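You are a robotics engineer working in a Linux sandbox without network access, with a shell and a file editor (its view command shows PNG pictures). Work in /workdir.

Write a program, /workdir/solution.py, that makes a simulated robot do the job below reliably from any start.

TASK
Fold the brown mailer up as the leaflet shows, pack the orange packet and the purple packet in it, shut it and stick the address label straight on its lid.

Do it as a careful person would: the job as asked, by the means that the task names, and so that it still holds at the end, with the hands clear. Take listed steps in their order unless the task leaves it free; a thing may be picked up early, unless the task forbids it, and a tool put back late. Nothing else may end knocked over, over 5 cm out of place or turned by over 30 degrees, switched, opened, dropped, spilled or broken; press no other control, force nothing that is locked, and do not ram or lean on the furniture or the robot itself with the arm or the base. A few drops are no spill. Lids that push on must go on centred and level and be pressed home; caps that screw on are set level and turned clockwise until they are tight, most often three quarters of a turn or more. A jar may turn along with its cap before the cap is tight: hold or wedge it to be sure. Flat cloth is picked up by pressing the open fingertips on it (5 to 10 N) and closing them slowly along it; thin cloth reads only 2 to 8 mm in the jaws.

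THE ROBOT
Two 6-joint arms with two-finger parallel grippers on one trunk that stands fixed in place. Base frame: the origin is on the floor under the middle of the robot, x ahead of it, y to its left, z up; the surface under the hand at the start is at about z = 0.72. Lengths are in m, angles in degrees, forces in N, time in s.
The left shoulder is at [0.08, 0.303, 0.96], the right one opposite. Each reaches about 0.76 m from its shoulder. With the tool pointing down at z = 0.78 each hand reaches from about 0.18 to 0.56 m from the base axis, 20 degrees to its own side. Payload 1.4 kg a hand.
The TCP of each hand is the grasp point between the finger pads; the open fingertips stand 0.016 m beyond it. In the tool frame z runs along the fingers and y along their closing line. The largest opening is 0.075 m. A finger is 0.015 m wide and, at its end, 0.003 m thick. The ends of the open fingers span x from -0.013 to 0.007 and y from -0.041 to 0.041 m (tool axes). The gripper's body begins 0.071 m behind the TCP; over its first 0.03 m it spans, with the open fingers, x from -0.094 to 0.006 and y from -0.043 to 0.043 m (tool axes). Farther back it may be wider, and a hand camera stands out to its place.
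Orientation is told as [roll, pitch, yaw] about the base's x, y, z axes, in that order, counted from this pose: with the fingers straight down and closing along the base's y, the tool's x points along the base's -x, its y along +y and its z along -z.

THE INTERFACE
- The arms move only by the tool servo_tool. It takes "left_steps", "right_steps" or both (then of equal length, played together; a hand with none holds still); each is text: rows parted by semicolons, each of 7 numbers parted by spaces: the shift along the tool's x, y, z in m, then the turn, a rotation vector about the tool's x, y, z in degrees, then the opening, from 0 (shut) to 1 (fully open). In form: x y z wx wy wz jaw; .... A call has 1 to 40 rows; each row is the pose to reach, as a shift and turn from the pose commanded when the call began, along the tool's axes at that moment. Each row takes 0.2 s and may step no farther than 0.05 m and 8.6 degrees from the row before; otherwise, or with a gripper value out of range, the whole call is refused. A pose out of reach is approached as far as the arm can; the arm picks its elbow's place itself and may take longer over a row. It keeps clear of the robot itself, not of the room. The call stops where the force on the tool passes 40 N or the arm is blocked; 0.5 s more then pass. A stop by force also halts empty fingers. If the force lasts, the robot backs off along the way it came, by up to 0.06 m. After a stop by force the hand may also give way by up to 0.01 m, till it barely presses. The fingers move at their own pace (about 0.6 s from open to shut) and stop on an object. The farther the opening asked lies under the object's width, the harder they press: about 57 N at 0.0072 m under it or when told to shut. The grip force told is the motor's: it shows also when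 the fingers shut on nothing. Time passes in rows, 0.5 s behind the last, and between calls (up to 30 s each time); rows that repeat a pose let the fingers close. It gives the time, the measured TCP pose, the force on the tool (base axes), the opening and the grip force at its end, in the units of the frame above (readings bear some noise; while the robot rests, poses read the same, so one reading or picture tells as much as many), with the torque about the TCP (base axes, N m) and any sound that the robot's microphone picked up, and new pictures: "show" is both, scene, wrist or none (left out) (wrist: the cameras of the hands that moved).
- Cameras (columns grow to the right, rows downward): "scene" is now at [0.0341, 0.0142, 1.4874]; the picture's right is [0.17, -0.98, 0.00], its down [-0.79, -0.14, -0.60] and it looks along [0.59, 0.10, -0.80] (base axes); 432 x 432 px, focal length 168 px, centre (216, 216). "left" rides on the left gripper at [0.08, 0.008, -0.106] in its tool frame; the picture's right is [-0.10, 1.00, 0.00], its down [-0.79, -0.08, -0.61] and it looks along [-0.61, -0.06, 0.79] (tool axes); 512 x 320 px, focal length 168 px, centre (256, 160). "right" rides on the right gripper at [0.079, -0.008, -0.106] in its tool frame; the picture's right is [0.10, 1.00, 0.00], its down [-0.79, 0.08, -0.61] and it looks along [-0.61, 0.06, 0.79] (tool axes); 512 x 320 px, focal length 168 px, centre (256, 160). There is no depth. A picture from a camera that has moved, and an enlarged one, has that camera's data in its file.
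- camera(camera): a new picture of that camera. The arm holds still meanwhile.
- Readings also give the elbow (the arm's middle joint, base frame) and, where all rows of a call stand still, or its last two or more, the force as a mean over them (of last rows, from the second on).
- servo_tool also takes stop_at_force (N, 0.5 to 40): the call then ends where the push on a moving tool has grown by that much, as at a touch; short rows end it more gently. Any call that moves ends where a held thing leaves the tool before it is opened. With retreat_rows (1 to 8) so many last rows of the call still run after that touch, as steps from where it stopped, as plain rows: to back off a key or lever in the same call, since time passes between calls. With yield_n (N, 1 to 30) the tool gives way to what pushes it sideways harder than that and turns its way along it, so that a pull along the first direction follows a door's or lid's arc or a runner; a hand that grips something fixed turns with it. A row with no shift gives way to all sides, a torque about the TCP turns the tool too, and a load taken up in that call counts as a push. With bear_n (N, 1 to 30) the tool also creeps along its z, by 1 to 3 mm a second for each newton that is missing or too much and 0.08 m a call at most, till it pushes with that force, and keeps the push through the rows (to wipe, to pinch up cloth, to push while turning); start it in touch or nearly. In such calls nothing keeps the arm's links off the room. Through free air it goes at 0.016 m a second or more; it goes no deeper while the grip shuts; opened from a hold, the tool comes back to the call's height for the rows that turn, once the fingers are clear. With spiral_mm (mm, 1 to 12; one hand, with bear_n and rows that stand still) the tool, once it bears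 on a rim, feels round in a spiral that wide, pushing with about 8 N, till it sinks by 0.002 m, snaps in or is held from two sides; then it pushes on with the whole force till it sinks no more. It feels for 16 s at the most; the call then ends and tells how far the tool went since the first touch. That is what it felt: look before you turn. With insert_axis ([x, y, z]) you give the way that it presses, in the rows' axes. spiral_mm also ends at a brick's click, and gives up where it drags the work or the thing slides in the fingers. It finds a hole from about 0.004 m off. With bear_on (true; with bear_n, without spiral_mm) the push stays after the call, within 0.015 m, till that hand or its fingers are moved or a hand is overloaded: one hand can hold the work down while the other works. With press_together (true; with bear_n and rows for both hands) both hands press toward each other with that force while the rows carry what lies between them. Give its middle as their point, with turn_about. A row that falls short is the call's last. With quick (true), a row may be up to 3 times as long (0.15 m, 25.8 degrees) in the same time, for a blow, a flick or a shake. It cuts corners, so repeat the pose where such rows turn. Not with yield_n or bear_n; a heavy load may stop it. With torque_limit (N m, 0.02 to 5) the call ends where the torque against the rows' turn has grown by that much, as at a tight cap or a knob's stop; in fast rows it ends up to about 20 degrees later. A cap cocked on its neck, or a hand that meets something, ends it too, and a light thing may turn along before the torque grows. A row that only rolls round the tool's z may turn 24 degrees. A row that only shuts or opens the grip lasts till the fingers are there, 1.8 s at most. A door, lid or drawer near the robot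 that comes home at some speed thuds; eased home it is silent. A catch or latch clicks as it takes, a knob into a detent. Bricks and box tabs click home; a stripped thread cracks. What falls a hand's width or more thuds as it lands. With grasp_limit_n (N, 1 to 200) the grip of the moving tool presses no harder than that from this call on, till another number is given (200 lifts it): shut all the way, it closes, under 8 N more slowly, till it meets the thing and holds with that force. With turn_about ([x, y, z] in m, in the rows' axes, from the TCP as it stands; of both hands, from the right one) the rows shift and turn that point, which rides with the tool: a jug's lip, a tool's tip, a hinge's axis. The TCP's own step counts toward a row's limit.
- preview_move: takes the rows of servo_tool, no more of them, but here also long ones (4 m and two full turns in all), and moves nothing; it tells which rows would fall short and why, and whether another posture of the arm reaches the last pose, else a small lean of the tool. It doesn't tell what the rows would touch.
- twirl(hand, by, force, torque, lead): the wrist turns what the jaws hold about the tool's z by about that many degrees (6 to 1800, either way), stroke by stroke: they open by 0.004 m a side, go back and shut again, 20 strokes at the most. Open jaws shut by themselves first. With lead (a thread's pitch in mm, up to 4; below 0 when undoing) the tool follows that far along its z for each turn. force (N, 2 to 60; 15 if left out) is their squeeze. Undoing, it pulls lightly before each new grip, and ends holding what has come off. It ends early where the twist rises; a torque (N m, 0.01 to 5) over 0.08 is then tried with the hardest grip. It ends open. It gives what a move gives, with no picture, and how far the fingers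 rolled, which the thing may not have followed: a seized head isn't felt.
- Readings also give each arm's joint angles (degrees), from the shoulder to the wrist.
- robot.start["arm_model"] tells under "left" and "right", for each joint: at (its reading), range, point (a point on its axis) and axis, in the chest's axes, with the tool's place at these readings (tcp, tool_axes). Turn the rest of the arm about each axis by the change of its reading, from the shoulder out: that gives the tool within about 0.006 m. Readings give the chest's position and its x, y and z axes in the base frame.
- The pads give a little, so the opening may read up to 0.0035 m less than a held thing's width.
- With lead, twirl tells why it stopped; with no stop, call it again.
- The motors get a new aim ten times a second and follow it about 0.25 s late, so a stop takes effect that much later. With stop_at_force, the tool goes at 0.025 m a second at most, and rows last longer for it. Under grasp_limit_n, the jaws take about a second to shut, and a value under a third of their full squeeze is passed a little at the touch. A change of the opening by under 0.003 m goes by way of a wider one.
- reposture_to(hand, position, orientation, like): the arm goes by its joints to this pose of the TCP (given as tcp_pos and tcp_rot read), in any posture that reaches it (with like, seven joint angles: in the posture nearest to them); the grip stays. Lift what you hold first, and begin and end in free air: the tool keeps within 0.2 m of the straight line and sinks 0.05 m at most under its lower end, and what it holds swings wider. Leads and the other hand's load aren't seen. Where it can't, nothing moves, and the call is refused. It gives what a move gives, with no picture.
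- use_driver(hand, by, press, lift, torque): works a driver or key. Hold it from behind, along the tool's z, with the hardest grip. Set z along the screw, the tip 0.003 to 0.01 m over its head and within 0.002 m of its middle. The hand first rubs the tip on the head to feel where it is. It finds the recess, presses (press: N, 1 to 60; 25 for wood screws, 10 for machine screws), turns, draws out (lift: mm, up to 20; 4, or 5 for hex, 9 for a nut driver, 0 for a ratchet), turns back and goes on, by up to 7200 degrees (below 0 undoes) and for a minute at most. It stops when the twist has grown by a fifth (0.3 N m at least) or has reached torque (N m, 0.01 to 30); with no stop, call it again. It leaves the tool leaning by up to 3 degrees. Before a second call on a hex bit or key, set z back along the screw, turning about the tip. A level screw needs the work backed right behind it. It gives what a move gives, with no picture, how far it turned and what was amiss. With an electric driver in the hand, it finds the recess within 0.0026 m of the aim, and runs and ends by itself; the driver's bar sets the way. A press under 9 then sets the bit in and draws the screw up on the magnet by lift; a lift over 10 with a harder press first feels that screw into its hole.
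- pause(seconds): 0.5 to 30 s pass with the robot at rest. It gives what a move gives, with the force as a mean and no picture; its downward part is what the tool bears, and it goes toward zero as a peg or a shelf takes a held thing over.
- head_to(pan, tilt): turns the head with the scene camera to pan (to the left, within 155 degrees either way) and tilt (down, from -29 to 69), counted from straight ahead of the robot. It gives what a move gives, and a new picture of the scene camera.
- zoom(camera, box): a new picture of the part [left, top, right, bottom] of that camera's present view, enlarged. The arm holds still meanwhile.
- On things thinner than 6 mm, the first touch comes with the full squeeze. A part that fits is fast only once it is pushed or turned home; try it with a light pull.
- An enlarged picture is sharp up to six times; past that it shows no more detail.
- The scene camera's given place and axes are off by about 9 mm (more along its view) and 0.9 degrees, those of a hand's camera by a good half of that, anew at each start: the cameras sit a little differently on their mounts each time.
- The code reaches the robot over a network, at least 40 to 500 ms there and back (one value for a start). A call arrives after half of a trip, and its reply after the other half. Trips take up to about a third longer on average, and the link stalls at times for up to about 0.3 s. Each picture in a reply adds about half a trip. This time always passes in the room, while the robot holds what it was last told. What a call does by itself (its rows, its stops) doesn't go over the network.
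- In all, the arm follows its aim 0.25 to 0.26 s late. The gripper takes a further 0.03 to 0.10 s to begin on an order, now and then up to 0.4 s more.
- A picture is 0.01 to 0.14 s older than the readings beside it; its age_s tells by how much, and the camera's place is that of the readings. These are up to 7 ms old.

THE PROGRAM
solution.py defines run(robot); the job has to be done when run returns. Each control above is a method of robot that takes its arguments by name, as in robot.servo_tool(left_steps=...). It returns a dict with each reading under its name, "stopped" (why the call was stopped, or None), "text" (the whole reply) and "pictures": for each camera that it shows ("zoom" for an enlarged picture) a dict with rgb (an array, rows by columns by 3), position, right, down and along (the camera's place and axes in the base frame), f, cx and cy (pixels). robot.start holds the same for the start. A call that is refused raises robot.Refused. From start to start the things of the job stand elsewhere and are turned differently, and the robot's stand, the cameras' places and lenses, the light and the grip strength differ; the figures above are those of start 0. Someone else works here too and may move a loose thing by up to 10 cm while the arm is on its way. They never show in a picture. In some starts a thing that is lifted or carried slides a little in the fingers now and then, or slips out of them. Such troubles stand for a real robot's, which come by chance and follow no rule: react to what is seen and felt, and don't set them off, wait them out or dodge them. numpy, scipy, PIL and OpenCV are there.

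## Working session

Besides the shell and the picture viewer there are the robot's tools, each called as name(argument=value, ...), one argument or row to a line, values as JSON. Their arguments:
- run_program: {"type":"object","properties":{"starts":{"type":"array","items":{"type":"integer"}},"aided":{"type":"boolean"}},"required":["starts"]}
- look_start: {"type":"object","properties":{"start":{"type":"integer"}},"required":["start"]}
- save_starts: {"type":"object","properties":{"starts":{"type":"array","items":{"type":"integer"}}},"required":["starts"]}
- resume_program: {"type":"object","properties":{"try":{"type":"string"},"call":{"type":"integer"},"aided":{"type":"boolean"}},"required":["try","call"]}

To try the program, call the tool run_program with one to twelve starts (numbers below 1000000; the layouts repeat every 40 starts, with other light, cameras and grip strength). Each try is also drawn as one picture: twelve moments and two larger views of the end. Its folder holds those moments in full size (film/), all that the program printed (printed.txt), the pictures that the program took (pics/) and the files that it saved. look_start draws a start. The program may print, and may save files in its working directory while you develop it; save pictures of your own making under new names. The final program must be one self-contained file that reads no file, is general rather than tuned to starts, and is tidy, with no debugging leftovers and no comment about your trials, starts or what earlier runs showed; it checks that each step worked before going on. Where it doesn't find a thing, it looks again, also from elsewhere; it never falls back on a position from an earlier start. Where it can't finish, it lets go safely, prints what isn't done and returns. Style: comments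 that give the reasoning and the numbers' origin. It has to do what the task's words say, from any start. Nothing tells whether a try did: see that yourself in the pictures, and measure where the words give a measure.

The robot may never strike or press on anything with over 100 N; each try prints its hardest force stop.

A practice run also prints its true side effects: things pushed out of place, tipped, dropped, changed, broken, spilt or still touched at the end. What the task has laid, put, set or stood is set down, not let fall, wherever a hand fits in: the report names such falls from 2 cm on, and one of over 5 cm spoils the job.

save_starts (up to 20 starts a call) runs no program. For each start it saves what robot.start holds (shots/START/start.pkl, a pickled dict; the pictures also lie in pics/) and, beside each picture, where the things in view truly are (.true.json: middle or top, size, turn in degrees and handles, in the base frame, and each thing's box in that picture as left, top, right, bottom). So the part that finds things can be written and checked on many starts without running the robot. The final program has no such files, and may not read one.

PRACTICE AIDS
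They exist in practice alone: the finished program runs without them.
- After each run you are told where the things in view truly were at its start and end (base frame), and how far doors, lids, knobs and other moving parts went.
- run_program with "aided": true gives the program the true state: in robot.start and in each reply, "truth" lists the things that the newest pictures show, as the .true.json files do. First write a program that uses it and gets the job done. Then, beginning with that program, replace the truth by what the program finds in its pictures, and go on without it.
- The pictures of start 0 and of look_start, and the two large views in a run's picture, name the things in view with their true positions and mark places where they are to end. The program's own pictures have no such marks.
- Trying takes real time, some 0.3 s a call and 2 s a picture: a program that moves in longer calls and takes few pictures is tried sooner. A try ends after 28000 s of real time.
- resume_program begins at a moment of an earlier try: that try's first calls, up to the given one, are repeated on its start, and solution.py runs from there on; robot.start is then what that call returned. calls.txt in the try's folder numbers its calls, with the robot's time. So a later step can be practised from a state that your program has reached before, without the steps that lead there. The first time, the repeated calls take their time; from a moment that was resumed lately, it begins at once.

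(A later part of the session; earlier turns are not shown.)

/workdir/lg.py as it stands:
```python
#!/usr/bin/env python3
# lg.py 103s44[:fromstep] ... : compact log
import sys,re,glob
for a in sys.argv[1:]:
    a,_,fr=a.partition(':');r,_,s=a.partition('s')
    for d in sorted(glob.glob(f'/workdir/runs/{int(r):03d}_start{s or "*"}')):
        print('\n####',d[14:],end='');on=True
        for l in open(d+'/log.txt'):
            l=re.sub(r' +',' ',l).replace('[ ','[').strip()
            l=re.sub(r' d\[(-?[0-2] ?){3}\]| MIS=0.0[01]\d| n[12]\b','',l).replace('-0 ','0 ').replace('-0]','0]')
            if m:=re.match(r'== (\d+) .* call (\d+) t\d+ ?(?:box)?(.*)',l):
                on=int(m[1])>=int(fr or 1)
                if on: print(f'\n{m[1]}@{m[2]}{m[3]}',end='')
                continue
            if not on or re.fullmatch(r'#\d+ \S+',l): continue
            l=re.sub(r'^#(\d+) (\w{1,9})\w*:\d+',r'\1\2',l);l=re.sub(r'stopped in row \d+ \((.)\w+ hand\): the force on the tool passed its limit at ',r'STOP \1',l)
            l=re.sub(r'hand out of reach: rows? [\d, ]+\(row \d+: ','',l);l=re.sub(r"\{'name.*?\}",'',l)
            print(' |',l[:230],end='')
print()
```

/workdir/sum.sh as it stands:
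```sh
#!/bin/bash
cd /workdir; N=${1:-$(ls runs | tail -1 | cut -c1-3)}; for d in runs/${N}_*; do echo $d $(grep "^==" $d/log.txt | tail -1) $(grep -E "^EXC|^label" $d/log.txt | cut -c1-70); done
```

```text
truly, at the start (base frame, m): brown mailer middle [0.414, -0.024, 0.721], turned -91.0 degrees; orange packet middle [0.505, 0.259, 0.728], turned 54.0 degrees; brown mailer inside top [0.418, -0.024, 0.723], turned -91.0 degrees; purple packet middle [0.601, 0.2, 0.728], turned 85.0 degrees; address label middle [0.459, -0.368, 0.795], turned -84.0 degrees; brown mailer right front ear middle [0.333, -0.125, 0.721], turned to -0.0 degrees (shut 90.0, open 0.0); brown mailer right wall top middle [0.412, -0.166, 0.721], turned to 0.0 degrees (shut 90.0, open 0.0); brown mailer right outer wall middle [0.412, -0.135, 0.721], turned to -0.0 degrees (shut 90.0, open 0.0); brown mailer right inner wall middle [0.411, -0.196, 0.721], turned to 0.0 degrees (shut 90.0, open 0.0); brown mailer right back ear middle [0.491, -0.128, 0.721], turned to 0.0 degrees (shut 90.0, open 0.0); brown mailer front wall middle [0.334, -0.023, 0.721], turned to 0.0 degrees (shut 90.0, open 0.0); pin cap middle [0.38, 0.535, 0.738], turned -47.0 degrees; brown mailer back wall middle [0.494, -0.025, 0.721], turned to -0.0 degrees (shut 90.0, open 0.0); brown mailer right lid wing middle [0.571, -0.118, 0.721], turned to 0.0 degrees (shut 90.0, open 0.0); wooden hub middle [0.39, 0.615, 0.746], turned -118.0 degrees; axle cap middle [0.445, 0.534, 0.742], turned 81.0 degrees
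truly, at the end (base frame, m): brown mailer middle [0.399, -0.016, 0.721], turned -68.0 degrees; orange packet middle [0.4, -0.017, 0.731], turned -69.0 degrees; purple packet middle [0.402, -0.023, 0.747], turned 112.0 degrees; address label middle [0.409, -0.033, 0.776], turned -68.0 degrees; pin cap middle [0.38, 0.535, 0.738], turned -47.0 degrees; wooden hub middle [0.39, 0.615, 0.746], turned -118.0 degrees; axle cap middle [0.445, 0.534, 0.742], turned 81.0 degrees; label feeder middle [0.507, -0.363, 0.757], turned -84.0 degrees; die spring middle [0.36, -0.684, 0.73], turned -90.0 degrees; bobbin cradle middle [0.465, 0.58, 0.73], turned -90.0 degrees; paper bobbin middle [0.52, 0.61, 0.777], turned -118.0 degrees; side guide middle [0.45, -0.66, 0.728], turned -90.0 degrees; die spring middle [0.36, -0.736, 0.73], turned -90.0 degrees; side guide middle [0.45, -0.71, 0.728], turned -90.0 degrees; die spring middle [0.36, -0.788, 0.73], turned -90.0 degrees; brown mailer right front ear middle [0.4, -0.102, 0.749], turned to 89.4 degrees (shut 90.0, open 0.0)
truly, parts that move: brown mailer right front ear turns from 90 (shut) to 0 (open) degrees: -0 at the start, -31.2 to 152.1 on the way, 89.4 at the end; brown mailer right wall top turns from 90 (shut) to 0 (open) degrees: 0 at the start, -0.6 to 99 on the way, 83.1 at the end; brown mailer right outer wall turns from 90 (shut) to 0 (open) degrees: -0 at the start, -0.5 to 90.4 on the way, 89.5 at the end; brown mailer right inner wall turns from 90 (shut) to 0 (open) degrees: 0 at the start, -5.6 to 97.8 on the way, 96.1 at the end; brown mailer right back ear turns from 90 (shut) to 0 (open) degrees: 0 at the start, -27.8 to 153.7 on the way, 89.4 at the end; brown mailer front wall turns from 90 (shut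) to 0 (open) degrees: 0 at the start, 0 to 147.6 on the way, 86.5 at the end; brown mailer back wall turns from 90 (shut) to 0 (open) degrees: -0 at the start, -0 to 148.2 on the way, 88.7 at the end; brown mailer right lid wing turns from 90 (shut) to 0 (open) degrees: 0 at the start, 0 to 163.8 on the way, 92.6 at the end

start 82: the program ran to its end; ended at 1324 s after 559 calls; force stops 0; side effects: none; picture: runs/133_start82/film.png
truly, at the start (base frame, m): brown mailer middle [0.384, -0.038, 0.721], turned 55.0 degrees; orange packet middle [0.4, 0.294, 0.728], turned 25.0 degrees; brown mailer inside top [0.381, -0.035, 0.723], turned 55.0 degrees; purple packet middle [0.611, 0.237, 0.728], turned -175.0 degrees; address label middle [0.361, -0.4, 0.795], turned -65.0 degrees; brown mailer left outer wall middle [0.321, -0.129, 0.721], turned to -0.0 degrees (shut 90.0, open 0.0); brown mailer right lid wing middle [0.306, 0.129, 0.721], turned to 0.0 degrees (shut 90.0, open 0.0); brown mailer left wall top middle [0.304, -0.154, 0.721], turned to 0.0 degrees (shut 90.0, open 0.0); brown mailer right back ear middle [0.378, 0.092, 0.721], turned to 0.0 degrees (shut 90.0, open 0.0); brown mailer left back ear middle [0.261, -0.077, 0.721], turned to 0.0 degrees (shut 90.0, open 0.0); brown mailer left inner wall middle [0.286, -0.179, 0.721], turned to 0.0 degrees (shut 90.0, open 0.0); brown mailer lid middle [0.254, 0.053, 0.721], turned to -0.0 degrees (shut 90.0, open 0.0); brown mailer left front ear middle [0.391, -0.167, 0.721], turned to -0.0 degrees (shut 90.0, open 0.0); brown mailer back wall middle [0.318, 0.008, 0.721], turned to -0.0 degrees (shut 90.0, open 0.0); brown mailer tuck flap middle [0.193, 0.095, 0.721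], turned to -0.0 degrees (shut 90.0, open 0.0); brown mailer front wall middle [0.45, -0.083, 0.721], turned to 0.0 degrees (shut 90.0, open 0.0)
truly, at the end (base frame, m): brown mailer middle [0.4, -0.026, 0.721], turned -70.0 degrees; purple packet middle [0.401, -0.034, 0.747], turned 112.0 degrees; address label middle [0.408, -0.044, 0.776], turned -69.0 degrees; wooden hub middle [0.34, 0.565, 0.746], turned -118.0 degrees; axle cap middle [0.395, 0.484, 0.742], turned 81.0 degrees; label feeder middle [0.405, -0.38, 0.757], turned -65.0 degrees; bobbin cradle middle [0.415, 0.53, 0.73], turned -90.0 degrees; paper bobbin middle [0.47, 0.56, 0.777], turned -118.0 degrees; die spring middle [0.31, -0.734, 0.73], turned -90.0 degrees; side guide middle [0.4, -0.71, 0.728], turned -90.0 degrees; die spring middle [0.31, -0.786, 0.73], turned -90.0 degrees; side guide middle [0.4, -0.76, 0.728], turned -90.0 degrees; brown mailer right front ear middle [0.398, -0.112, 0.749], turned to 89.4 degrees (shut 90.0, open 0.0); brown mailer right wall top middle [0.427, -0.102, 0.777], turned to 85.3 degrees (shut 90.0, open 0.0); feed block middle [0.505, -0.725, 0.738], turned -90.0 degrees
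truly, parts that move: brown mailer left outer wall turns from 90 (shut) to 0 (open) degrees: -0 at the start, -0 to 91 on the way, 89.5 at the end; brown mailer right lid wing turns from 90 (shut) to 0 (open) degrees: 0 at the start, 0 to 162.9 on the way, 92.4 at the end; brown mailer left wall top turns from 90 (shut) to 0 (open) degrees: 0 at the start, -0.4 to 98.7 on the way, 81 at the end; brown mailer right back ear turns from 90 (shut) to 0 (open) degrees: 0 at the start, -21.3 to 155 on the way, 89.4 at the end; brown mailer left back ear turns from 90 (shut) to 0 (open) degrees: 0 at the start, -21.3 to 152 on the way, 89.4 at the end; brown mailer left inner wall turns from 90 (shut) to 0 (open) degrees: 0 at the start, -3.6 to 100.3 on the way, 98.1 at the end; brown mailer lid turns from 90 (shut) to 0 (open) degrees: -0 at the start, -4.8 to 93.9 on the way, 93.9 at the end; brown mailer left front ear turns from 90 (shut) to 0 (open) degrees: -0 at the start, -28.1 to 156.8 on the way, 89.4 at the end

start 84: the program ran to its end; ended at 1286 s after 559 calls; force stops 0; side effects: ord mailer back is still touched; picture: runs/133_start84/film.png
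truly, at the start (base frame, m): brown mailer middle [0.482, 0.138, 0.721], turned 153.0 degrees; orange packet middle [0.371, 0.377, 0.728], turned -80.0 degrees; brown mailer inside top [0.48, 0.135, 0.723], turned 153.0 degrees; purple packet middle [0.54, 0.371, 0.728], turned 140.0 degrees; address label middle [0.551, -0.284, 0.795], turned -58.0 degrees; brown mailer right inner wall middle [0.329, 0.217, 0.721], turned to 0.0 degrees (shut 90.0, open 0.0); brown mailer right wall top middle [0.356, 0.203, 0.721], turned to 0.0 degrees (shut 90.0, open 0.0); brown mailer right outer wall middle [0.384, 0.189, 0.721], turned to -0.0 degrees (shut 90.0, open 0.0); brown mailer right front ear middle [0.427, 0.255, 0.721], turned to -0.0 degrees (shut 90.0, open 0.0); brown mailer right back ear middle [0.355, 0.115, 0.721], turned to 0.0 degrees (shut 90.0, open 0.0); brown mailer front wall middle [0.519, 0.209, 0.721], turned to 0.0 degrees (shut 90.0, open 0.0); brown mailer right lid wing middle [0.328, 0.039, 0.721], turned to 0.0 degrees (shut 90.0, open 0.0); brown mailer tuck flap middle [0.375, -0.069, 0.721], turned to -0.0 degrees (shut 90.0, open 0.0); brown mailer back wall middle [0.445, 0.067, 0.721], turned to -0.0 degrees (shut 90.0, open 0.0); brown mailer lid middle [0.41, -0.003, 0.721], turned to -0.0 degrees (shut 90.0, open 0.0); brown mailer left lid wing middle [0.491, -0.045, 0.721], turned to 0.0 degrees (shut 90.0, open 0.0)
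truly, at the end (base frame, m): brown mailer middle [0.387, 0.039, 0.721], turned -84.0 degrees; orange packet middle [0.387, 0.037, 0.731], turned 95.0 degrees; purple packet middle [0.388, 0.037, 0.747], turned 96.0 degrees; address label middle [0.551, -0.284, 0.795], turned -58.0 degrees; brown mailer back wall middle [0.44, 0.044, 0.749], turned to 88.7 degrees (shut 90.0, open 0.0); brown mailer lid middle [0.405, 0.041, 0.813], turned to 46.0 degrees (shut 90.0, open 0.0); brown mailer left inner wall middle [0.379, 0.115, 0.75], turned to 97.1 degrees (shut 90.0, open 0.0); brown mailer left lid wing middle [0.383, 0.108, 0.799], turned to 96.5 degrees (shut 90.0, open 0.0); brown mailer left wall top middle [0.378, 0.119, 0.777], turned to 82.1 degrees (shut 90.0, open 0.0); brown mailer left outer wall middle [0.378, 0.122, 0.749], turned to 89.5 degrees (shut 90.0, open 0.0); brown mailer left front ear middle [0.347, 0.115, 0.749], turned to 89.4 degrees (shut 90.0, open 0.0); brown mailer front wall middle [0.333, 0.033, 0.749], turned to 86.3 degrees (shut 90.0, open 0.0); brown mailer right inner wall middle [0.395, -0.037, 0.751], turned to 98.0 degrees (shut 90.0, open 0.0); brown mailer right lid wing middle [0.398, -0.032, 0.799], turned to 92.9 degrees (shut 90.0, open 0.0); brown mailer right wall top middle [0.395, -0.041, 0.777], turned to 81.2 degrees (shut 90.0, open 0.0); brown mailer right outer wall middle [0.396, -0.044, 0.749], turned to 89.5 degrees (shut 90.0, open 0.0)
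truly, parts that move: brown mailer right inner wall turns from 90 (shut) to 0 (open) degrees: 0 at the start, -3.3 to 100.2 on the way, 98 at the end; brown mailer right wall top turns from 90 (shut) to 0 (open) degrees: 0 at the start, -0.6 to 96.9 on the way, 81.2 at the end; brown mailer right outer wall turns from 90 (shut) to 0 (open) degrees: -0 at the start, -0.1 to 90.5 on the way, 89.5 at the end; brown mailer right front ear turns from 90 (shut) to 0 (open) degrees: -0 at the start, -30.5 to 154.7 on the way, 89.4 at the end; brown mailer right back ear turns from 90 (shut) to 0 (open) degrees: 0 at the start, -14.7 to 152.6 on the way, 89.4 at the end; brown mailer front wall turns from 90 (shut) to 0 (open) degrees: 0 at the start, 0 to 147.4 on the way, 86.3 at the end; brown mailer right lid wing turns from 90 (shut) to 0 (open) degrees: 0 at the start, 0 to 163 on the way, 92.9 at the end; brown mailer tuck flap turns from 90 (shut) to 0 (open) degrees: -0 at the start, -0.4 to 124 on the way, 62.4 at the end

start 88: the program ran to its end; ended at 1207 s after 487 calls; force stops 3, the hardest at 40 N; side effects: none; picture: runs/133_start88/film.png
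truly, at the start (base frame, m): brown mailer middle [0.436, 0.087, 0.721], turned -118.0 degrees; orange packet middle [0.392, 0.325, 0.728], turned 73.0 degrees; brown mailer inside top [0.44, 0.085, 0.723], turned -118.0 degrees; purple packet middle [0.534, 0.403, 0.728], turned 55.0 degrees; address label middle [0.558, -0.336, 0.795], turned -88.0 degrees; brown mailer right front ear middle [0.319, 0.033, 0.721], turned to -0.0 degrees (shut 90.0, open 0.0); brown mailer right inner wall middle [0.356, -0.065, 0.721], turned to 0.0 degrees (shut 90.0, open 0.0); brown mailer right wall top middle [0.37, -0.038, 0.721], turned to 0.0 degrees (shut 90.0, open 0.0); brown mailer right outer wall middle [0.385, -0.011, 0.721], turned to -0.0 degrees (shut 90.0, open 0.0); brown mailer front wall middle [0.366, 0.124, 0.721], turned to 0.0 degrees (shut 90.0, open 0.0); brown mailer right back ear middle [0.458, -0.04, 0.721], turned to 0.0 degrees (shut 90.0, open 0.0); brown mailer left front ear middle [0.414, 0.215, 0.721], turned to -0.0 degrees (shut 90.0, open 0.0); brown mailer back wall middle [0.507, 0.05, 0.721], turned to -0.0 degrees (shut 90.0, open 0.0); brown mailer right lid wing middle [0.534, -0.068, 0.721], turned to 0.0 degrees (shut 90.0, open 0.0); brown mailer left outer wall middle [0.488, 0.186, 0.721], turned to -0.0 degrees (shut 90.0, open 0.0); brown mailer left wall top middle [0.502, 0.213, 0.721], turned to 0.0 degrees (shut 90.0, open 0.0)
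truly, at the end (base frame, m): brown mailer middle [0.398, -0.031, 0.721], turned -65.0 degrees; purple packet middle [0.398, -0.034, 0.747], turned -65.0 degrees; address label middle [0.404, -0.049, 0.776], turned -66.0 degrees; pin cap middle [0.38, 0.585, 0.738], turned -47.0 degrees; die spring middle [0.36, -0.634, 0.73], turned -90.0 degrees; axle cap middle [0.445, 0.584, 0.742], turned 81.0 degrees; wooden hub middle [0.39, 0.665, 0.746], turned -118.0 degrees; die spring middle [0.36, -0.686, 0.73], turned -90.0 degrees; side guide middle [0.45, -0.61, 0.728], turned -90.0 degrees; bobbin cradle middle [0.465, 0.63, 0.73], turned -90.0 degrees; side guide middle [0.45, -0.66, 0.728], turned -90.0 degrees; die spring middle [0.36, -0.738, 0.73], turned -90.0 degrees; paper bobbin middle [0.52, 0.66, 0.777], turned -118.0 degrees; pressure bar middle [0.455, -0.72, 0.726], turned -90.0 degrees; die spring middle [0.36, -0.79, 0.73], turned -90.0 degrees; feed block middle [0.555, -0.625, 0.738], turned -90.0 degrees
truly, parts that move: brown mailer right front ear turns from 90 (shut) to 0 (open) degrees: -0 at the start, -45 to 155.2 on the way, 89.4 at the end; brown mailer right inner wall turns from 90 (shut) to 0 (open) degrees: 0 at the start, -5.8 to 103.2 on the way, 95.3 at the end; brown mailer right wall top turns from 90 (shut) to 0 (open) degrees: 0 at the start, -0.6 to 98.6 on the way, 83.9 at the end; brown mailer right outer wall turns from 90 (shut) to 0 (open) degrees: -0 at the start, -0.3 to 90.5 on the way, 89.5 at the end; brown mailer front wall turns from 90 (shut) to 0 (open) degrees: 0 at the start, 0 to 150.9 on the way, 89.7 at the end; brown mailer right back ear turns from 90 (shut) to 0 (open) degrees: 0 at the start, -19.7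 to 150.2 on the way, 89.5 at the end; brown mailer left front ear turns from 90 (shut) to 0 (open) degrees: -0 at the start, -45 to 156.6 on the way, 89.5 at the end; brown mailer back wall turns from 90 (shut) to 0 (open) degrees: -0 at the start, -0.2 to 145 on the way, 90.7 at the end

start 89: the program ran to its end; ended at 1124 s after 533 calls; force stops 0; side effects: none; picture: runs/133_start89/film.png
truly, at the start (base frame, m): brown mailer middle [0.529, 0.116, 0.721], turned 66.0 degrees; orange packet middle [0.358, 0.354, 0.728], turned 150.0 degrees; brown mailer inside top [0.525, 0.118, 0.723], turned 66.0 degrees; purple packet middle [0.515, 0.419, 0.728], turned 177.0 degrees; address label middle [0.429, -0.281, 0.795], turned -101.0 degrees; brown mailer right lid wing middle [0.42, 0.264, 0.721], turned to 0.0 degrees (shut 90.0, open 0.0); brown mailer tuck flap middle [0.316, 0.209, 0.721], turned to -0.0 degrees (shut 90.0, open 0.0); brown mailer left inner wall middle [0.46, -0.042, 0.721], turned to 0.0 degrees (shut 90.0, open 0.0); brown mailer lid middle [0.384, 0.179, 0.721], turned to -0.0 degrees (shut 90.0, open 0.0); brown mailer left back ear middle [0.416, 0.053, 0.721], turned to 0.0 degrees (shut 90.0, open 0.0); brown mailer right back ear middle [0.498, 0.242, 0.721], turned to 0.0 degrees (shut 90.0, open 0.0); brown mailer left wall top middle [0.472, -0.014, 0.721], turned to 0.0 degrees (shut 90.0, open 0.0); brown mailer left lid wing middle [0.346, 0.096, 0.721], turned to 0.0 degrees (shut 90.0, open 0.0); brown mailer left outer wall middle [0.485, 0.014, 0.721], turned to -0.0 degrees (shut 90.0, open 0.0); brown mailer back wall middle [0.456, 0.148, 0.721], turned to -0.0 degrees (shut 90.0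, open 0.0); brown mailer right outer wall middle [0.574, 0.218, 0.721], turned to -0.0 degrees (shut 90.0, open 0.0)
truly, at the end (base frame, m): brown mailer middle [0.406, -0.021, 0.721], turned -66.0 degrees; purple packet middle [0.407, -0.023, 0.747], turned 114.0 degrees; address label middle [0.412, -0.039, 0.776], turned -66.0 degrees; die spring middle [0.31, -0.584, 0.73], turned -90.0 degrees; pin cap middle [0.33, 0.635, 0.738], turned -47.0 degrees; side guide middle [0.4, -0.56, 0.728], turned -90.0 degrees; die spring middle [0.31, -0.636, 0.73], turned -90.0 degrees; axle cap middle [0.395, 0.634, 0.742], turned 81.0 degrees; side guide middle [0.4, -0.61, 0.728], turned -90.0 degrees; die spring middle [0.31, -0.688, 0.73], turned -90.0 degrees; wooden hub middle [0.34, 0.715, 0.746], turned -118.0 degrees; label feeder middle [0.476, -0.29, 0.757], turned -101.0 degrees; pressure bar middle [0.405, -0.67, 0.726], turned -90.0 degrees; feed block middle [0.505, -0.575, 0.738], turned -90.0 degrees; bobbin cradle middle [0.415, 0.68, 0.73], turned -90.0 degrees; die spring middle [0.31, -0.74, 0.73], turned -90.0 degrees
truly, parts that move: brown mailer right lid wing turns from 90 (shut) to 0 (open) degrees: 0 at the start, -0.1 to 161.8 on the way, 91.9 at the end; brown mailer tuck flap turns from 90 (shut) to 0 (open) degrees: -0 at the start, -1.4 to 116.7 on the way, 88.3 at the end; brown mailer left inner wall turns from 90 (shut) to 0 (open) degrees: 0 at the start, -3 to 100.5 on the way, 98.8 at the end; brown mailer lid turns from 90 (shut) to 0 (open) degrees: -0 at the start, -4.9 to 91.2 on the way, 91.2 at the end; brown mailer left back ear turns from 90 (shut) to 0 (open) degrees: 0 at the start, -12.3 to 148.2 on the way, 89.5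 at the end; brown mailer right back ear turns from 90 (shut) to 0 (open) degrees: 0 at the start, -12.3 to 150.5 on the way, 89.5 at the end; brown mailer left wall top turns from 90 (shut) to 0 (open) degrees: 0 at the start, -0.4 to 89.4 on the way, 80.3 at the end; brown mailer left lid wing turns from 90 (shut) to 0 (open) degrees: 0 at the start, -0.1 to 166.2 on the way, 95.7 at the end

start 90: the program ran to its end; ended at 1199 s after 716 calls; force stops 2, the hardest at 44 N; side effects: none; picture: runs/133_start90/film.png
truly, at the start (base frame, m): brown mailer middle [0.441, 0.053, 0.721], turned 97.0 degrees; orange packet middle [0.443, 0.347, 0.728], turned -180.0 degrees; brown mailer inside top [0.438, 0.053, 0.723], turned 97.0 degrees; purple packet middle [0.589, 0.345, 0.728], turned -81.0 degrees; address label middle [0.399, -0.322, 0.795], turned -67.0 degrees; brown mailer right inner wall middle [0.421, 0.224, 0.721], turned to 0.0 degrees (shut 90.0, open 0.0); brown mailer right wall top middle [0.424, 0.194, 0.721], turned to 0.0 degrees (shut 90.0, open 0.0); brown mailer left lid wing middle [0.295, -0.057, 0.721], turned to 0.0 degrees (shut 90.0, open 0.0); brown mailer left back ear middle [0.376, -0.058, 0.721], turned to 0.0 degrees (shut 90.0, open 0.0); brown mailer right outer wall middle [0.428, 0.163, 0.721], turned to -0.0 degrees (shut 90.0, open 0.0); brown mailer right back ear middle [0.351, 0.146, 0.721], turned to 0.0 degrees (shut 90.0, open 0.0); brown mailer lid middle [0.284, 0.034, 0.721], turned to -0.0 degrees (shut 90.0, open 0.0); brown mailer left outer wall middle [0.455, -0.057, 0.721], turned to -0.0 degrees (shut 90.0, open 0.0); brown mailer left wall top middle [0.459, -0.088,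 0.721], turned to 0.0 degrees (shut 90.0, open 0.0); brown mailer back wall middle [0.362, 0.043, 0.721], turned to -0.0 degrees (shut 90.0, open 0.0); brown mailer left inner wall middle [0.462, -0.118, 0.721], turned to 0.0 degrees (shut 90.0, open 0.0)
truly, at the end (base frame, m): brown mailer middle [0.394, -0.003, 0.721], turned -66.0 degrees; purple packet middle [0.392, -0.003, 0.747], turned -66.0 degrees; address label middle [0.401, -0.021, 0.776], turned -66.0 degrees; die spring middle [0.36, -0.584, 0.73], turned -90.0 degrees; label feeder middle [0.443, -0.303, 0.757], turned -67.0 degrees; die spring middle [0.36, -0.636, 0.73], turned -90.0 degrees; side guide middle [0.45, -0.56, 0.728], turned -90.0 degrees; side guide middle [0.45, -0.61, 0.728], turned -90.0 degrees; axle cap middle [0.445, 0.634, 0.742], turned 81.0 degrees; die spring middle [0.36, -0.688, 0.73], turned -90.0 degrees; pressure bar middle [0.455, -0.67, 0.726], turned -90.0 degrees; die spring middle [0.36, -0.74, 0.73], turned -90.0 degrees; feed block middle [0.555, -0.575, 0.738], turned -90.0 degrees; bobbin cradle middle [0.465, 0.68, 0.73], turned -90.0 degrees; pressure bar middle [0.455, -0.73, 0.726], turned -90.0 degrees; paper bobbin middle [0.52, 0.71, 0.777], turned -118.0 degrees
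truly, parts that move: brown mailer right inner wall turns from 90 (shut) to 0 (open) degrees: 0 at the start, -5 to 100.1 on the way, 94.8 at the end; brown mailer right wall top turns from 90 (shut) to 0 (open) degrees: 0 at the start, -0.6 to 98.6 on the way, 84.4 at the end; brown mailer left lid wing turns from 90 (shut) to 0 (open) degrees: 0 at the start, 0 to 167.9 on the way, 97.5 at the end; brown mailer left back ear turns from 90 (shut) to 0 (open) degrees: 0 at the start, -25.3 to 149.3 on the way, 89.4 at the end; brown mailer right outer wall turns from 90 (shut) to 0 (open) degrees: -0 at the start, -0.1 to 90.5 on the way, 89.5 at the end; brown mailer right back ear turns from 90 (shut) to 0 (open) degrees: 0 at the start, -25.3 to 151.2 on the way, 89.4 at the end; brown mailer lid turns from 90 (shut) to 0 (open) degrees: -0 at the start, -5.6 to 93.1 on the way, 93 at the end; brown mailer left outer wall turns from 90 (shut) to 0 (open) degrees: -0 at the start, -0.1 to 91.1 on the way, 89.5 at the end

start 91: the program ran to its end; ended at 962 s after 418 calls; force stops 0; side effects: none; picture: runs/133_start91/film.png
truly, at the start (base frame, m): brown mailer middle [0.381, 0.195, 0.721], turned -105.0 degrees; orange packet middle [0.262, 0.349, 0.728], turned -152.0 degrees; brown mailer inside top [0.385, 0.194, 0.723], turned -105.0 degrees; purple packet middle [0.554, 0.339, 0.728], turned 84.0 degrees; address label middle [0.343, -0.269, 0.795], turned -105.0 degrees; brown mailer left front ear middle [0.332, 0.315, 0.721], turned to -0.0 degrees (shut 90.0, open 0.0); brown mailer right inner wall middle [0.336, 0.029, 0.721], turned to 0.0 degrees (shut 90.0, open 0.0); brown mailer right wall top middle [0.344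, 0.058, 0.721], turned to 0.0 degrees (shut 90.0, open 0.0); brown mailer left outer wall middle [0.41, 0.302, 0.721], turned to -0.0 degrees (shut 90.0, open 0.0); brown mailer front wall middle [0.304, 0.216, 0.721], turned to 0.0 degrees (shut 90.0, open 0.0); brown mailer left wall top middle [0.418, 0.332, 0.721], turned to 0.0 degrees (shut 90.0, open 0.0); brown mailer right front ear middle [0.278, 0.116, 0.721], turned to -0.0 degrees (shut 90.0, open 0.0); brown mailer right outer wall middle [0.352, 0.088, 0.721], turned to -0.0 degrees (shut 90.0, open 0.0); brown mailer left inner wall middle [0.426, 0.361, 0.721], turned to 0.0 degrees (shut 90.0, open 0.0); brown mailer right back ear middle [0.43, 0.075, 0.721], turned to 0.0 degrees (shut 90.0, open 0.0); brown mailer left back ear middle [0.483, 0.274, 0.721], turned to 0.0 degrees (shut 90.0, open 0.0)
truly, at the end (base frame, m): brown mailer middle [0.411, 0.062, 0.721], turned -91.0 degrees; orange packet middle [0.262, 0.349, 0.728], turned -152.0 degrees; brown mailer inside top [0.415, 0.062, 0.723], turned -91.0 degrees; purple packet middle [0.554, 0.339, 0.728], turned 84.0 degrees; address label middle [0.343, -0.269, 0.795], turned -105.0 degrees; die spring middle [0.26, -0.584, 0.73], turned -90.0 degrees; side guide middle [0.35, -0.56, 0.728], turned -90.0 degrees; pin cap middle [0.28, 0.635, 0.738], turned -47.0 degrees; label feeder middle [0.389, -0.281, 0.757], turned -105.0 degrees; die spring middle [0.26, -0.636, 0.73], turned -90.0 degrees; axle cap middle [0.345, 0.634, 0.742], turned 81.0 degrees; side guide middle [0.35, -0.61, 0.728], turned -90.0 degrees; feed block middle [0.455, -0.575, 0.738], turned -90.0 degrees; die spring middle [0.26, -0.688, 0.73], turned -90.0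 degrees; pressure bar middle [0.355, -0.67, 0.726], turned -90.0 degrees; wooden hub middle [0.29, 0.715, 0.746], turned -118.0 degrees
truly, parts that move: brown mailer left front ear turns from 90 (shut) to 0 (open) degrees: -0 at the start, -37.9 to 160.2 on the way, 89.4 at the end; brown mailer right inner wall turns from 90 (shut) to 0 (open) degrees: 0 at the start, -3.7 to 100.1 on the way, 97 at the end; brown mailer right wall top turns from 90 (shut) to 0 (open) degrees: 0 at the start, -0.6 to 98.1 on the way, 82.2 at the end; brown mailer left outer wall turns from 90 (shut) to 0 (open) degrees: -0 at the start, -0.1 to 90.8 on the way, 89.5 at the end; brown mailer front wall turns from 90 (shut) to 0 (open) degrees: 0 at the start, 0 to 149.1 on the way, 88.9 at the end; brown mailer left wall top turns from 90 (shut) to 0 (open) degrees: 0 at the start, -0.5 to 97.6 on the way, 80.9 at the end; brown mailer right front ear turns from 90 (shut) to 0 (open) degrees: -0 at the start, -37.9 to 152.4 on the way, 89.4 at the end; brown mailer right outer wall turns from 90 (shut) to 0 (open) degrees: -0 at the start, -0.1 to 90.5 on the way, 89.5 at the end

start 92: the program ran to its end; ended at 1094 s after 548 calls; force stops 2, the hardest at 47 N; side effects: none; picture: runs/133_start92/film.png
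truly, at the start (base frame, m): brown mailer middle [0.454, -0.031, 0.721], turned 34.0 degrees; orange packet middle [0.355, 0.31, 0.728], turned -37.0 degrees; brown mailer inside top [0.452, -0.028, 0.723], turned 34.0 degrees; purple packet middle [0.492, 0.301, 0.728], turned -68.0 degrees; address label middle [0.44, -0.312, 0.795], turned -61.0 degrees; brown mailer left wall top middle [0.336, -0.109, 0.721], turned to 0.0 degrees (shut 90.0, open 0.0); brown mailer left outer wall middle [0.361, -0.092, 0.721], turned to -0.0 degrees (shut 90.0, open 0.0); brown mailer left inner wall middle [0.31, -0.126, 0.721], turned to 0.0 degrees (shut 90.0, open 0.0); brown mailer left back ear middle [0.325, -0.022, 0.721], turned to 0.0 degrees (shut 90.0, open 0.0); brown mailer left front ear middle [0.412, -0.153, 0.721], turned to -0.0 degrees (shut 90.0, open 0.0); brown mailer left lid wing middle [0.289, 0.051, 0.721], turned to 0.0 degrees (shut 90.0, open 0.0); brown mailer back wall middle [0.41, 0.036, 0.721], turned to -0.0 degrees (shut 90.0, open 0.0); brown mailer front wall middle [0.498, -0.098, 0.721], turned to 0.0 degrees (shut 90.0, open 0.0); pin cap middle [0.33, 0.585, 0.738], turned -47.0 degrees; brown mailer lid middle [0.366, 0.101, 0.721], turned to -0.0 degrees (shut 90.0, open 0.0); axle cap middle [0.395, 0.584, 0.742], turned 81.0 degrees
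truly, at the end (base frame, m): brown mailer middle [0.399, -0.012, 0.721], turned -64.0 degrees; purple packet middle [0.4, -0.015, 0.747], turned -64.0 degrees; address label middle [0.407, -0.029, 0.776], turned -63.0 degrees; pin cap middle [0.33, 0.585, 0.738], turned -47.0 degrees; axle cap middle [0.395, 0.584, 0.742], turned 81.0 degrees; die spring middle [0.31, -0.634, 0.73], turned -90.0 degrees; wooden hub middle [0.34, 0.665, 0.746], turned -118.0 degrees; side guide middle [0.4, -0.61, 0.728], turned -90.0 degrees; die spring middle [0.31, -0.686, 0.73], turned -90.0 degrees; bobbin cradle middle [0.415, 0.63, 0.73], turned -90.0 degrees; side guide middle [0.4, -0.66, 0.728], turned -90.0 degrees; paper bobbin middle [0.47, 0.66, 0.777], turned -118.0 degrees; label feeder middle [0.482, -0.288, 0.757], turned -61.0 degrees; die spring middle [0.31, -0.738, 0.73], turned -90.0 degrees; feed block middle [0.505, -0.625, 0.738], turned -90.0 degrees; pressure bar middle [0.405, -0.72, 0.726], turned -90.0 degrees
truly, parts that move: brown mailer left wall top turns from 90 (shut) to 0 (open) degrees: 0 at the start, -0.5 to 98.6 on the way, 93.4 at the end; brown mailer left outer wall turns from 90 (shut) to 0 (open) degrees: -0 at the start, -0 to 91.2 on the way, 89.5 at the end; brown mailer left inner wall turns from 90 (shut) to 0 (open) degrees: 0 at the start, -3.9 to 110.9 on the way, 85.8 at the end; brown mailer left back ear turns from 90 (shut) to 0 (open) degrees: 0 at the start, -23 to 146.6 on the way, 89.4 at the end; brown mailer left front ear turns from 90 (shut) to 0 (open) degrees: -0 at the start, -27.4 to 159.3 on the way, 89.4 at the end; brown mailer left lid wing turns from 90 (shut) to 0 (open) degrees: 0 at the start, -0.1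 to 166.9 on the way, 96.8 at the end; brown mailer back wall turns from 90 (shut) to 0 (open) degrees: -0 at the start, -0.1 to 146.2 on the way, 89 at the end; brown mailer front wall turns from 90 (shut) to 0 (open) degrees: 0 at the start, 0 to 146.1 on the way, 86.4 at the end

start 95: the program ran to its end; ended at 989 s after 439 calls; force stops 0; side effects: none; picture: runs/133_start95/film.png
truly, at the start (base frame, m): brown mailer middle [0.384, 0.036, 0.721], turned -71.0 degrees; orange packet middle [0.352, 0.317, 0.728], turned -67.0 degrees; brown mailer inside top [0.388, 0.037, 0.723], turned -71.0 degrees; purple packet middle [0.449, 0.335, 0.728], turned 91.0 degrees; address label middle [0.383, -0.289, 0.795], turned -116.0 degrees; brown mailer right front ear middle [0.343, -0.086, 0.721], turned to -0.0 degrees (shut 90.0, open 0.0); brown mailer left inner wall middle [0.33, 0.199, 0.721], turned to 0.0 degrees (shut 90.0, open 0.0); brown mailer front wall middle [0.309, 0.011, 0.721], turned to 0.0 degrees (shut 90.0, open 0.0); brown mailer right outer wall middle [0.42, -0.069, 0.721], turned to -0.0 degrees (shut 90.0, open 0.0); brown mailer left wall top middle [0.339, 0.17, 0.721], turned to 0.0 degrees (shut 90.0, open 0.0); brown mailer left back ear middle [0.426, 0.158, 0.721], turned to 0.0 degrees (shut 90.0, open 0.0); brown mailer right wall top middle [0.43, -0.099, 0.721], turned to 0.0 degrees (shut 90.0, open 0.0); brown mailer right inner wall middle [0.439, -0.127, 0.721], turned to 0.0 degrees (shut 90.0, open 0.0); brown mailer left outer wall middle [0.349, 0.141, 0.721], turned to -0.0 degrees (shut 90.0, open 0.0); brown mailer left lid wing middle [0.506, 0.174, 0.721], turned to 0.0 degrees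 (shut 90.0, open 0.0); brown mailer right back ear middle [0.492, -0.037, 0.721], turned to 0.0 degrees (shut 90.0, open 0.0)
truly, at the end (base frame, m): brown mailer middle [0.397, -0.02, 0.721], turned -66.0 degrees; purple packet middle [0.401, -0.026, 0.747], turned -65.0 degrees; address label middle [0.407, -0.036, 0.776], turned -66.0 degrees; die spring middle [0.31, -0.584, 0.73], turned -90.0 degrees; side guide middle [0.4, -0.56, 0.728], turned -90.0 degrees; die spring middle [0.31, -0.636, 0.73], turned -90.0 degrees; label feeder middle [0.426, -0.31, 0.757], turned -116.0 degrees; axle cap middle [0.395, 0.634, 0.742], turned 81.0 degrees; side guide middle [0.4, -0.61, 0.728], turned -90.0 degrees; die spring middle [0.31, -0.688, 0.73], turned -90.0 degrees; wooden hub middle [0.34, 0.715, 0.746], turned -118.0 degrees; pressure bar middle [0.405, -0.67, 0.726], turned -90.0 degrees; feed block middle [0.505, -0.575, 0.738], turned -90.0 degrees; bobbin cradle middle [0.415, 0.68, 0.73], turned -90.0 degrees; die spring middle [0.31, -0.74, 0.73], turned -90.0 degrees; paper bobbin middle [0.47, 0.71, 0.777], turned -118.0 degrees
truly, parts that move: brown mailer right front ear turns from 90 (shut) to 0 (open) degrees: -0 at the start, -37.1 to 153.9 on the way, 89.4 at the end; brown mailer left inner wall turns from 90 (shut) to 0 (open) degrees: 0 at the start, -3 to 99.6 on the way, 90.4 at the end; brown mailer front wall turns from 90 (shut) to 0 (open) degrees: 0 at the start, 0 to 148.9 on the way, 87.6 at the end; brown mailer right outer wall turns from 90 (shut) to 0 (open) degrees: -0 at the start, -0.3 to 90.5 on the way, 89.5 at the end; brown mailer left wall top turns from 90 (shut) to 0 (open) degrees: 0 at the start, -0.4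 to 98.4 on the way, 88.9 at the end; brown mailer left back ear turns from 90 (shut) to 0 (open) degrees: 0 at the start, -19.7 to 153.4 on the way, 89.4 at the end; brown mailer right wall top turns from 90 (shut) to 0 (open) degrees: 0 at the start, -0.6 to 98.7 on the way, 84.4 at the end; brown mailer right inner wall turns from 90 (shut) to 0 (open) degrees: 0 at the start, -6 to 99.5 on the way, 94.8 at the end
```

```bash
cd /workdir; ./sum.sh
```

```text
runs/133_start105 == 11 roll the right wall over call 428 t891 box [384 251] -92 EXC Failed("the right wall's tabs do not take") ['roll_side:for _ in a
runs/133_start80 == 19 END call 472 t1032 box [397 -12] -63 label [17.9 0.2] 0.0 {'name': 'address label', 'centre': [0.408, -0.0
runs/133_start81 == 19 END call 494 t1077 box [399 -21] -68 label [19.5 2.9] -0.0 {'name': 'address label', 'centre': [0.409, -0.
runs/133_start82 == 19 END call 558 t1323 box [395 -21] -69 label [19.7 1.4] 1.0 {'name': 'address label', 'centre': [0.408, -0.0
runs/133_start84 == 17 shut the lid call 406 t960 box [384 35] -88 EXC Failed('the lid does not stay shut') ['shut_mailer:for _ in attemp
runs/133_start88 == 19 END call 486 t1206 box [403 -23] -64 label [18.8 -2.2] -1.0 {'name': 'address label', 'centre': [0.404, -0.
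runs/133_start89 == 19 END call 532 t1124 box [397 -19] -66 label [18.9 -1.8] 0.0 {'name': 'address label', 'centre': [0.412, -0.0
runs/133_start90 == 19 END call 715 t1198 box [391 -15] -67 label [19.3 -0.9] 0.0 {'name': 'address label', 'centre': [0.401, -0.0
runs/133_start91 == 15 pack the orange packet call 333 t862 box [400 59] -92 EXC Failed('the orange packet does not go in') ['pack:for _ in attempt
runs/133_start92 == 19 END call 547 t1094 box [395 -12] -64 label [18.8 -0.3] 1.0 {'name': 'address label', 'centre': [0.407, -0.0
runs/133_start95 == 19 END call 438 t988 box [394 -15] -65 label [18.7 2.6] 0.0 {'name': 'address label', 'centre': [0.407, -0.0
runs/133_start97 == 19 END call 543 t1162 box [391 -18] -65 label [20.1 1.6] -0.0 {'name': 'address label', 'centre': [0.399, -0.
```

```bash
cd /workdir && ls && wc -l src/*.py && cat mk.sh sum.sh brief.sh
```

```text
brief.sh
dev
last.sh
lg.py
lg.sh
mk.sh
old
pic.sh
pics
runs
shots
solution.py
src
start0
sum.sh
tools
tr.sh
   118 src/10_geometry.py
    70 src/20_kinematics.py
   153 src/30_vision.py
    62 src/40_blank.py
   204 src/45_panels.py
   199 src/50_rig.py
    76 src/60_calibrate.py
   106 src/65_things.py
   127 src/70_bench.py
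   170 src/71_placing.py
   223 src/72_walls.py
    48 src/74_ears.py
   162 src/76_sides.py
    28 src/78_flaps.py
    86 src/80_packets.py
    90 src/85_lid.py
   128 src/88_label.py
    65 src/90_job.py
  2115 total
#!/bin/bash
# dev build: src + harness [+ experiment file].  mk.sh [run-number first-step [stop-step]] ; X=file adds an experiment
cd /workdir; cat src/*.py dev/harness.py $X > solution.py
if [ -n "$2" ]; then D=$(basename runs/$(printf %03d ${1%%s*})_start$([[ $1 == *s* ]] && echo ${1#*s} || echo "*")); echo "RESUME=('$D',$2)" >> solution.py; echo $D $(python3 -c "import pickle;print(pickle.load(open('runs/$D/state_$2.pkl','rb'))[0])"); fi
[ -n "$3" ] && echo "STOP=$3" >> solution.py
[ -n "$STOP" ] && echo "STOP=$STOP" >> solution.py
python3 -c "exec(open('solution.py').read())"
#!/bin/bash
cd /workdir; N=${1:-$(ls runs | tail -1 | cut -c1-3)}; for d in runs/${N}_*; do echo $d $(grep "^==" $d/log.txt | tail -1) $(grep -E "^EXC|^label" $d/log.txt | cut -c1-70); done
#!/bin/bash
# brief.sh 130s47 "2|4|8" : short log of some steps
cd /workdir; ./lg.py $1:0 | sed -E 's/#[0-9]+ match[^|]*\|//g; s/ (mv|d)\[[^]]*\]//g; s/[0-9]+(has_moved|hold_down|lay_ready) \|//g; s/#[0-9]+ find[^|]*\|?//g' | grep -E "^(####|($2)@)" | cut -c1-${3:-400}
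```

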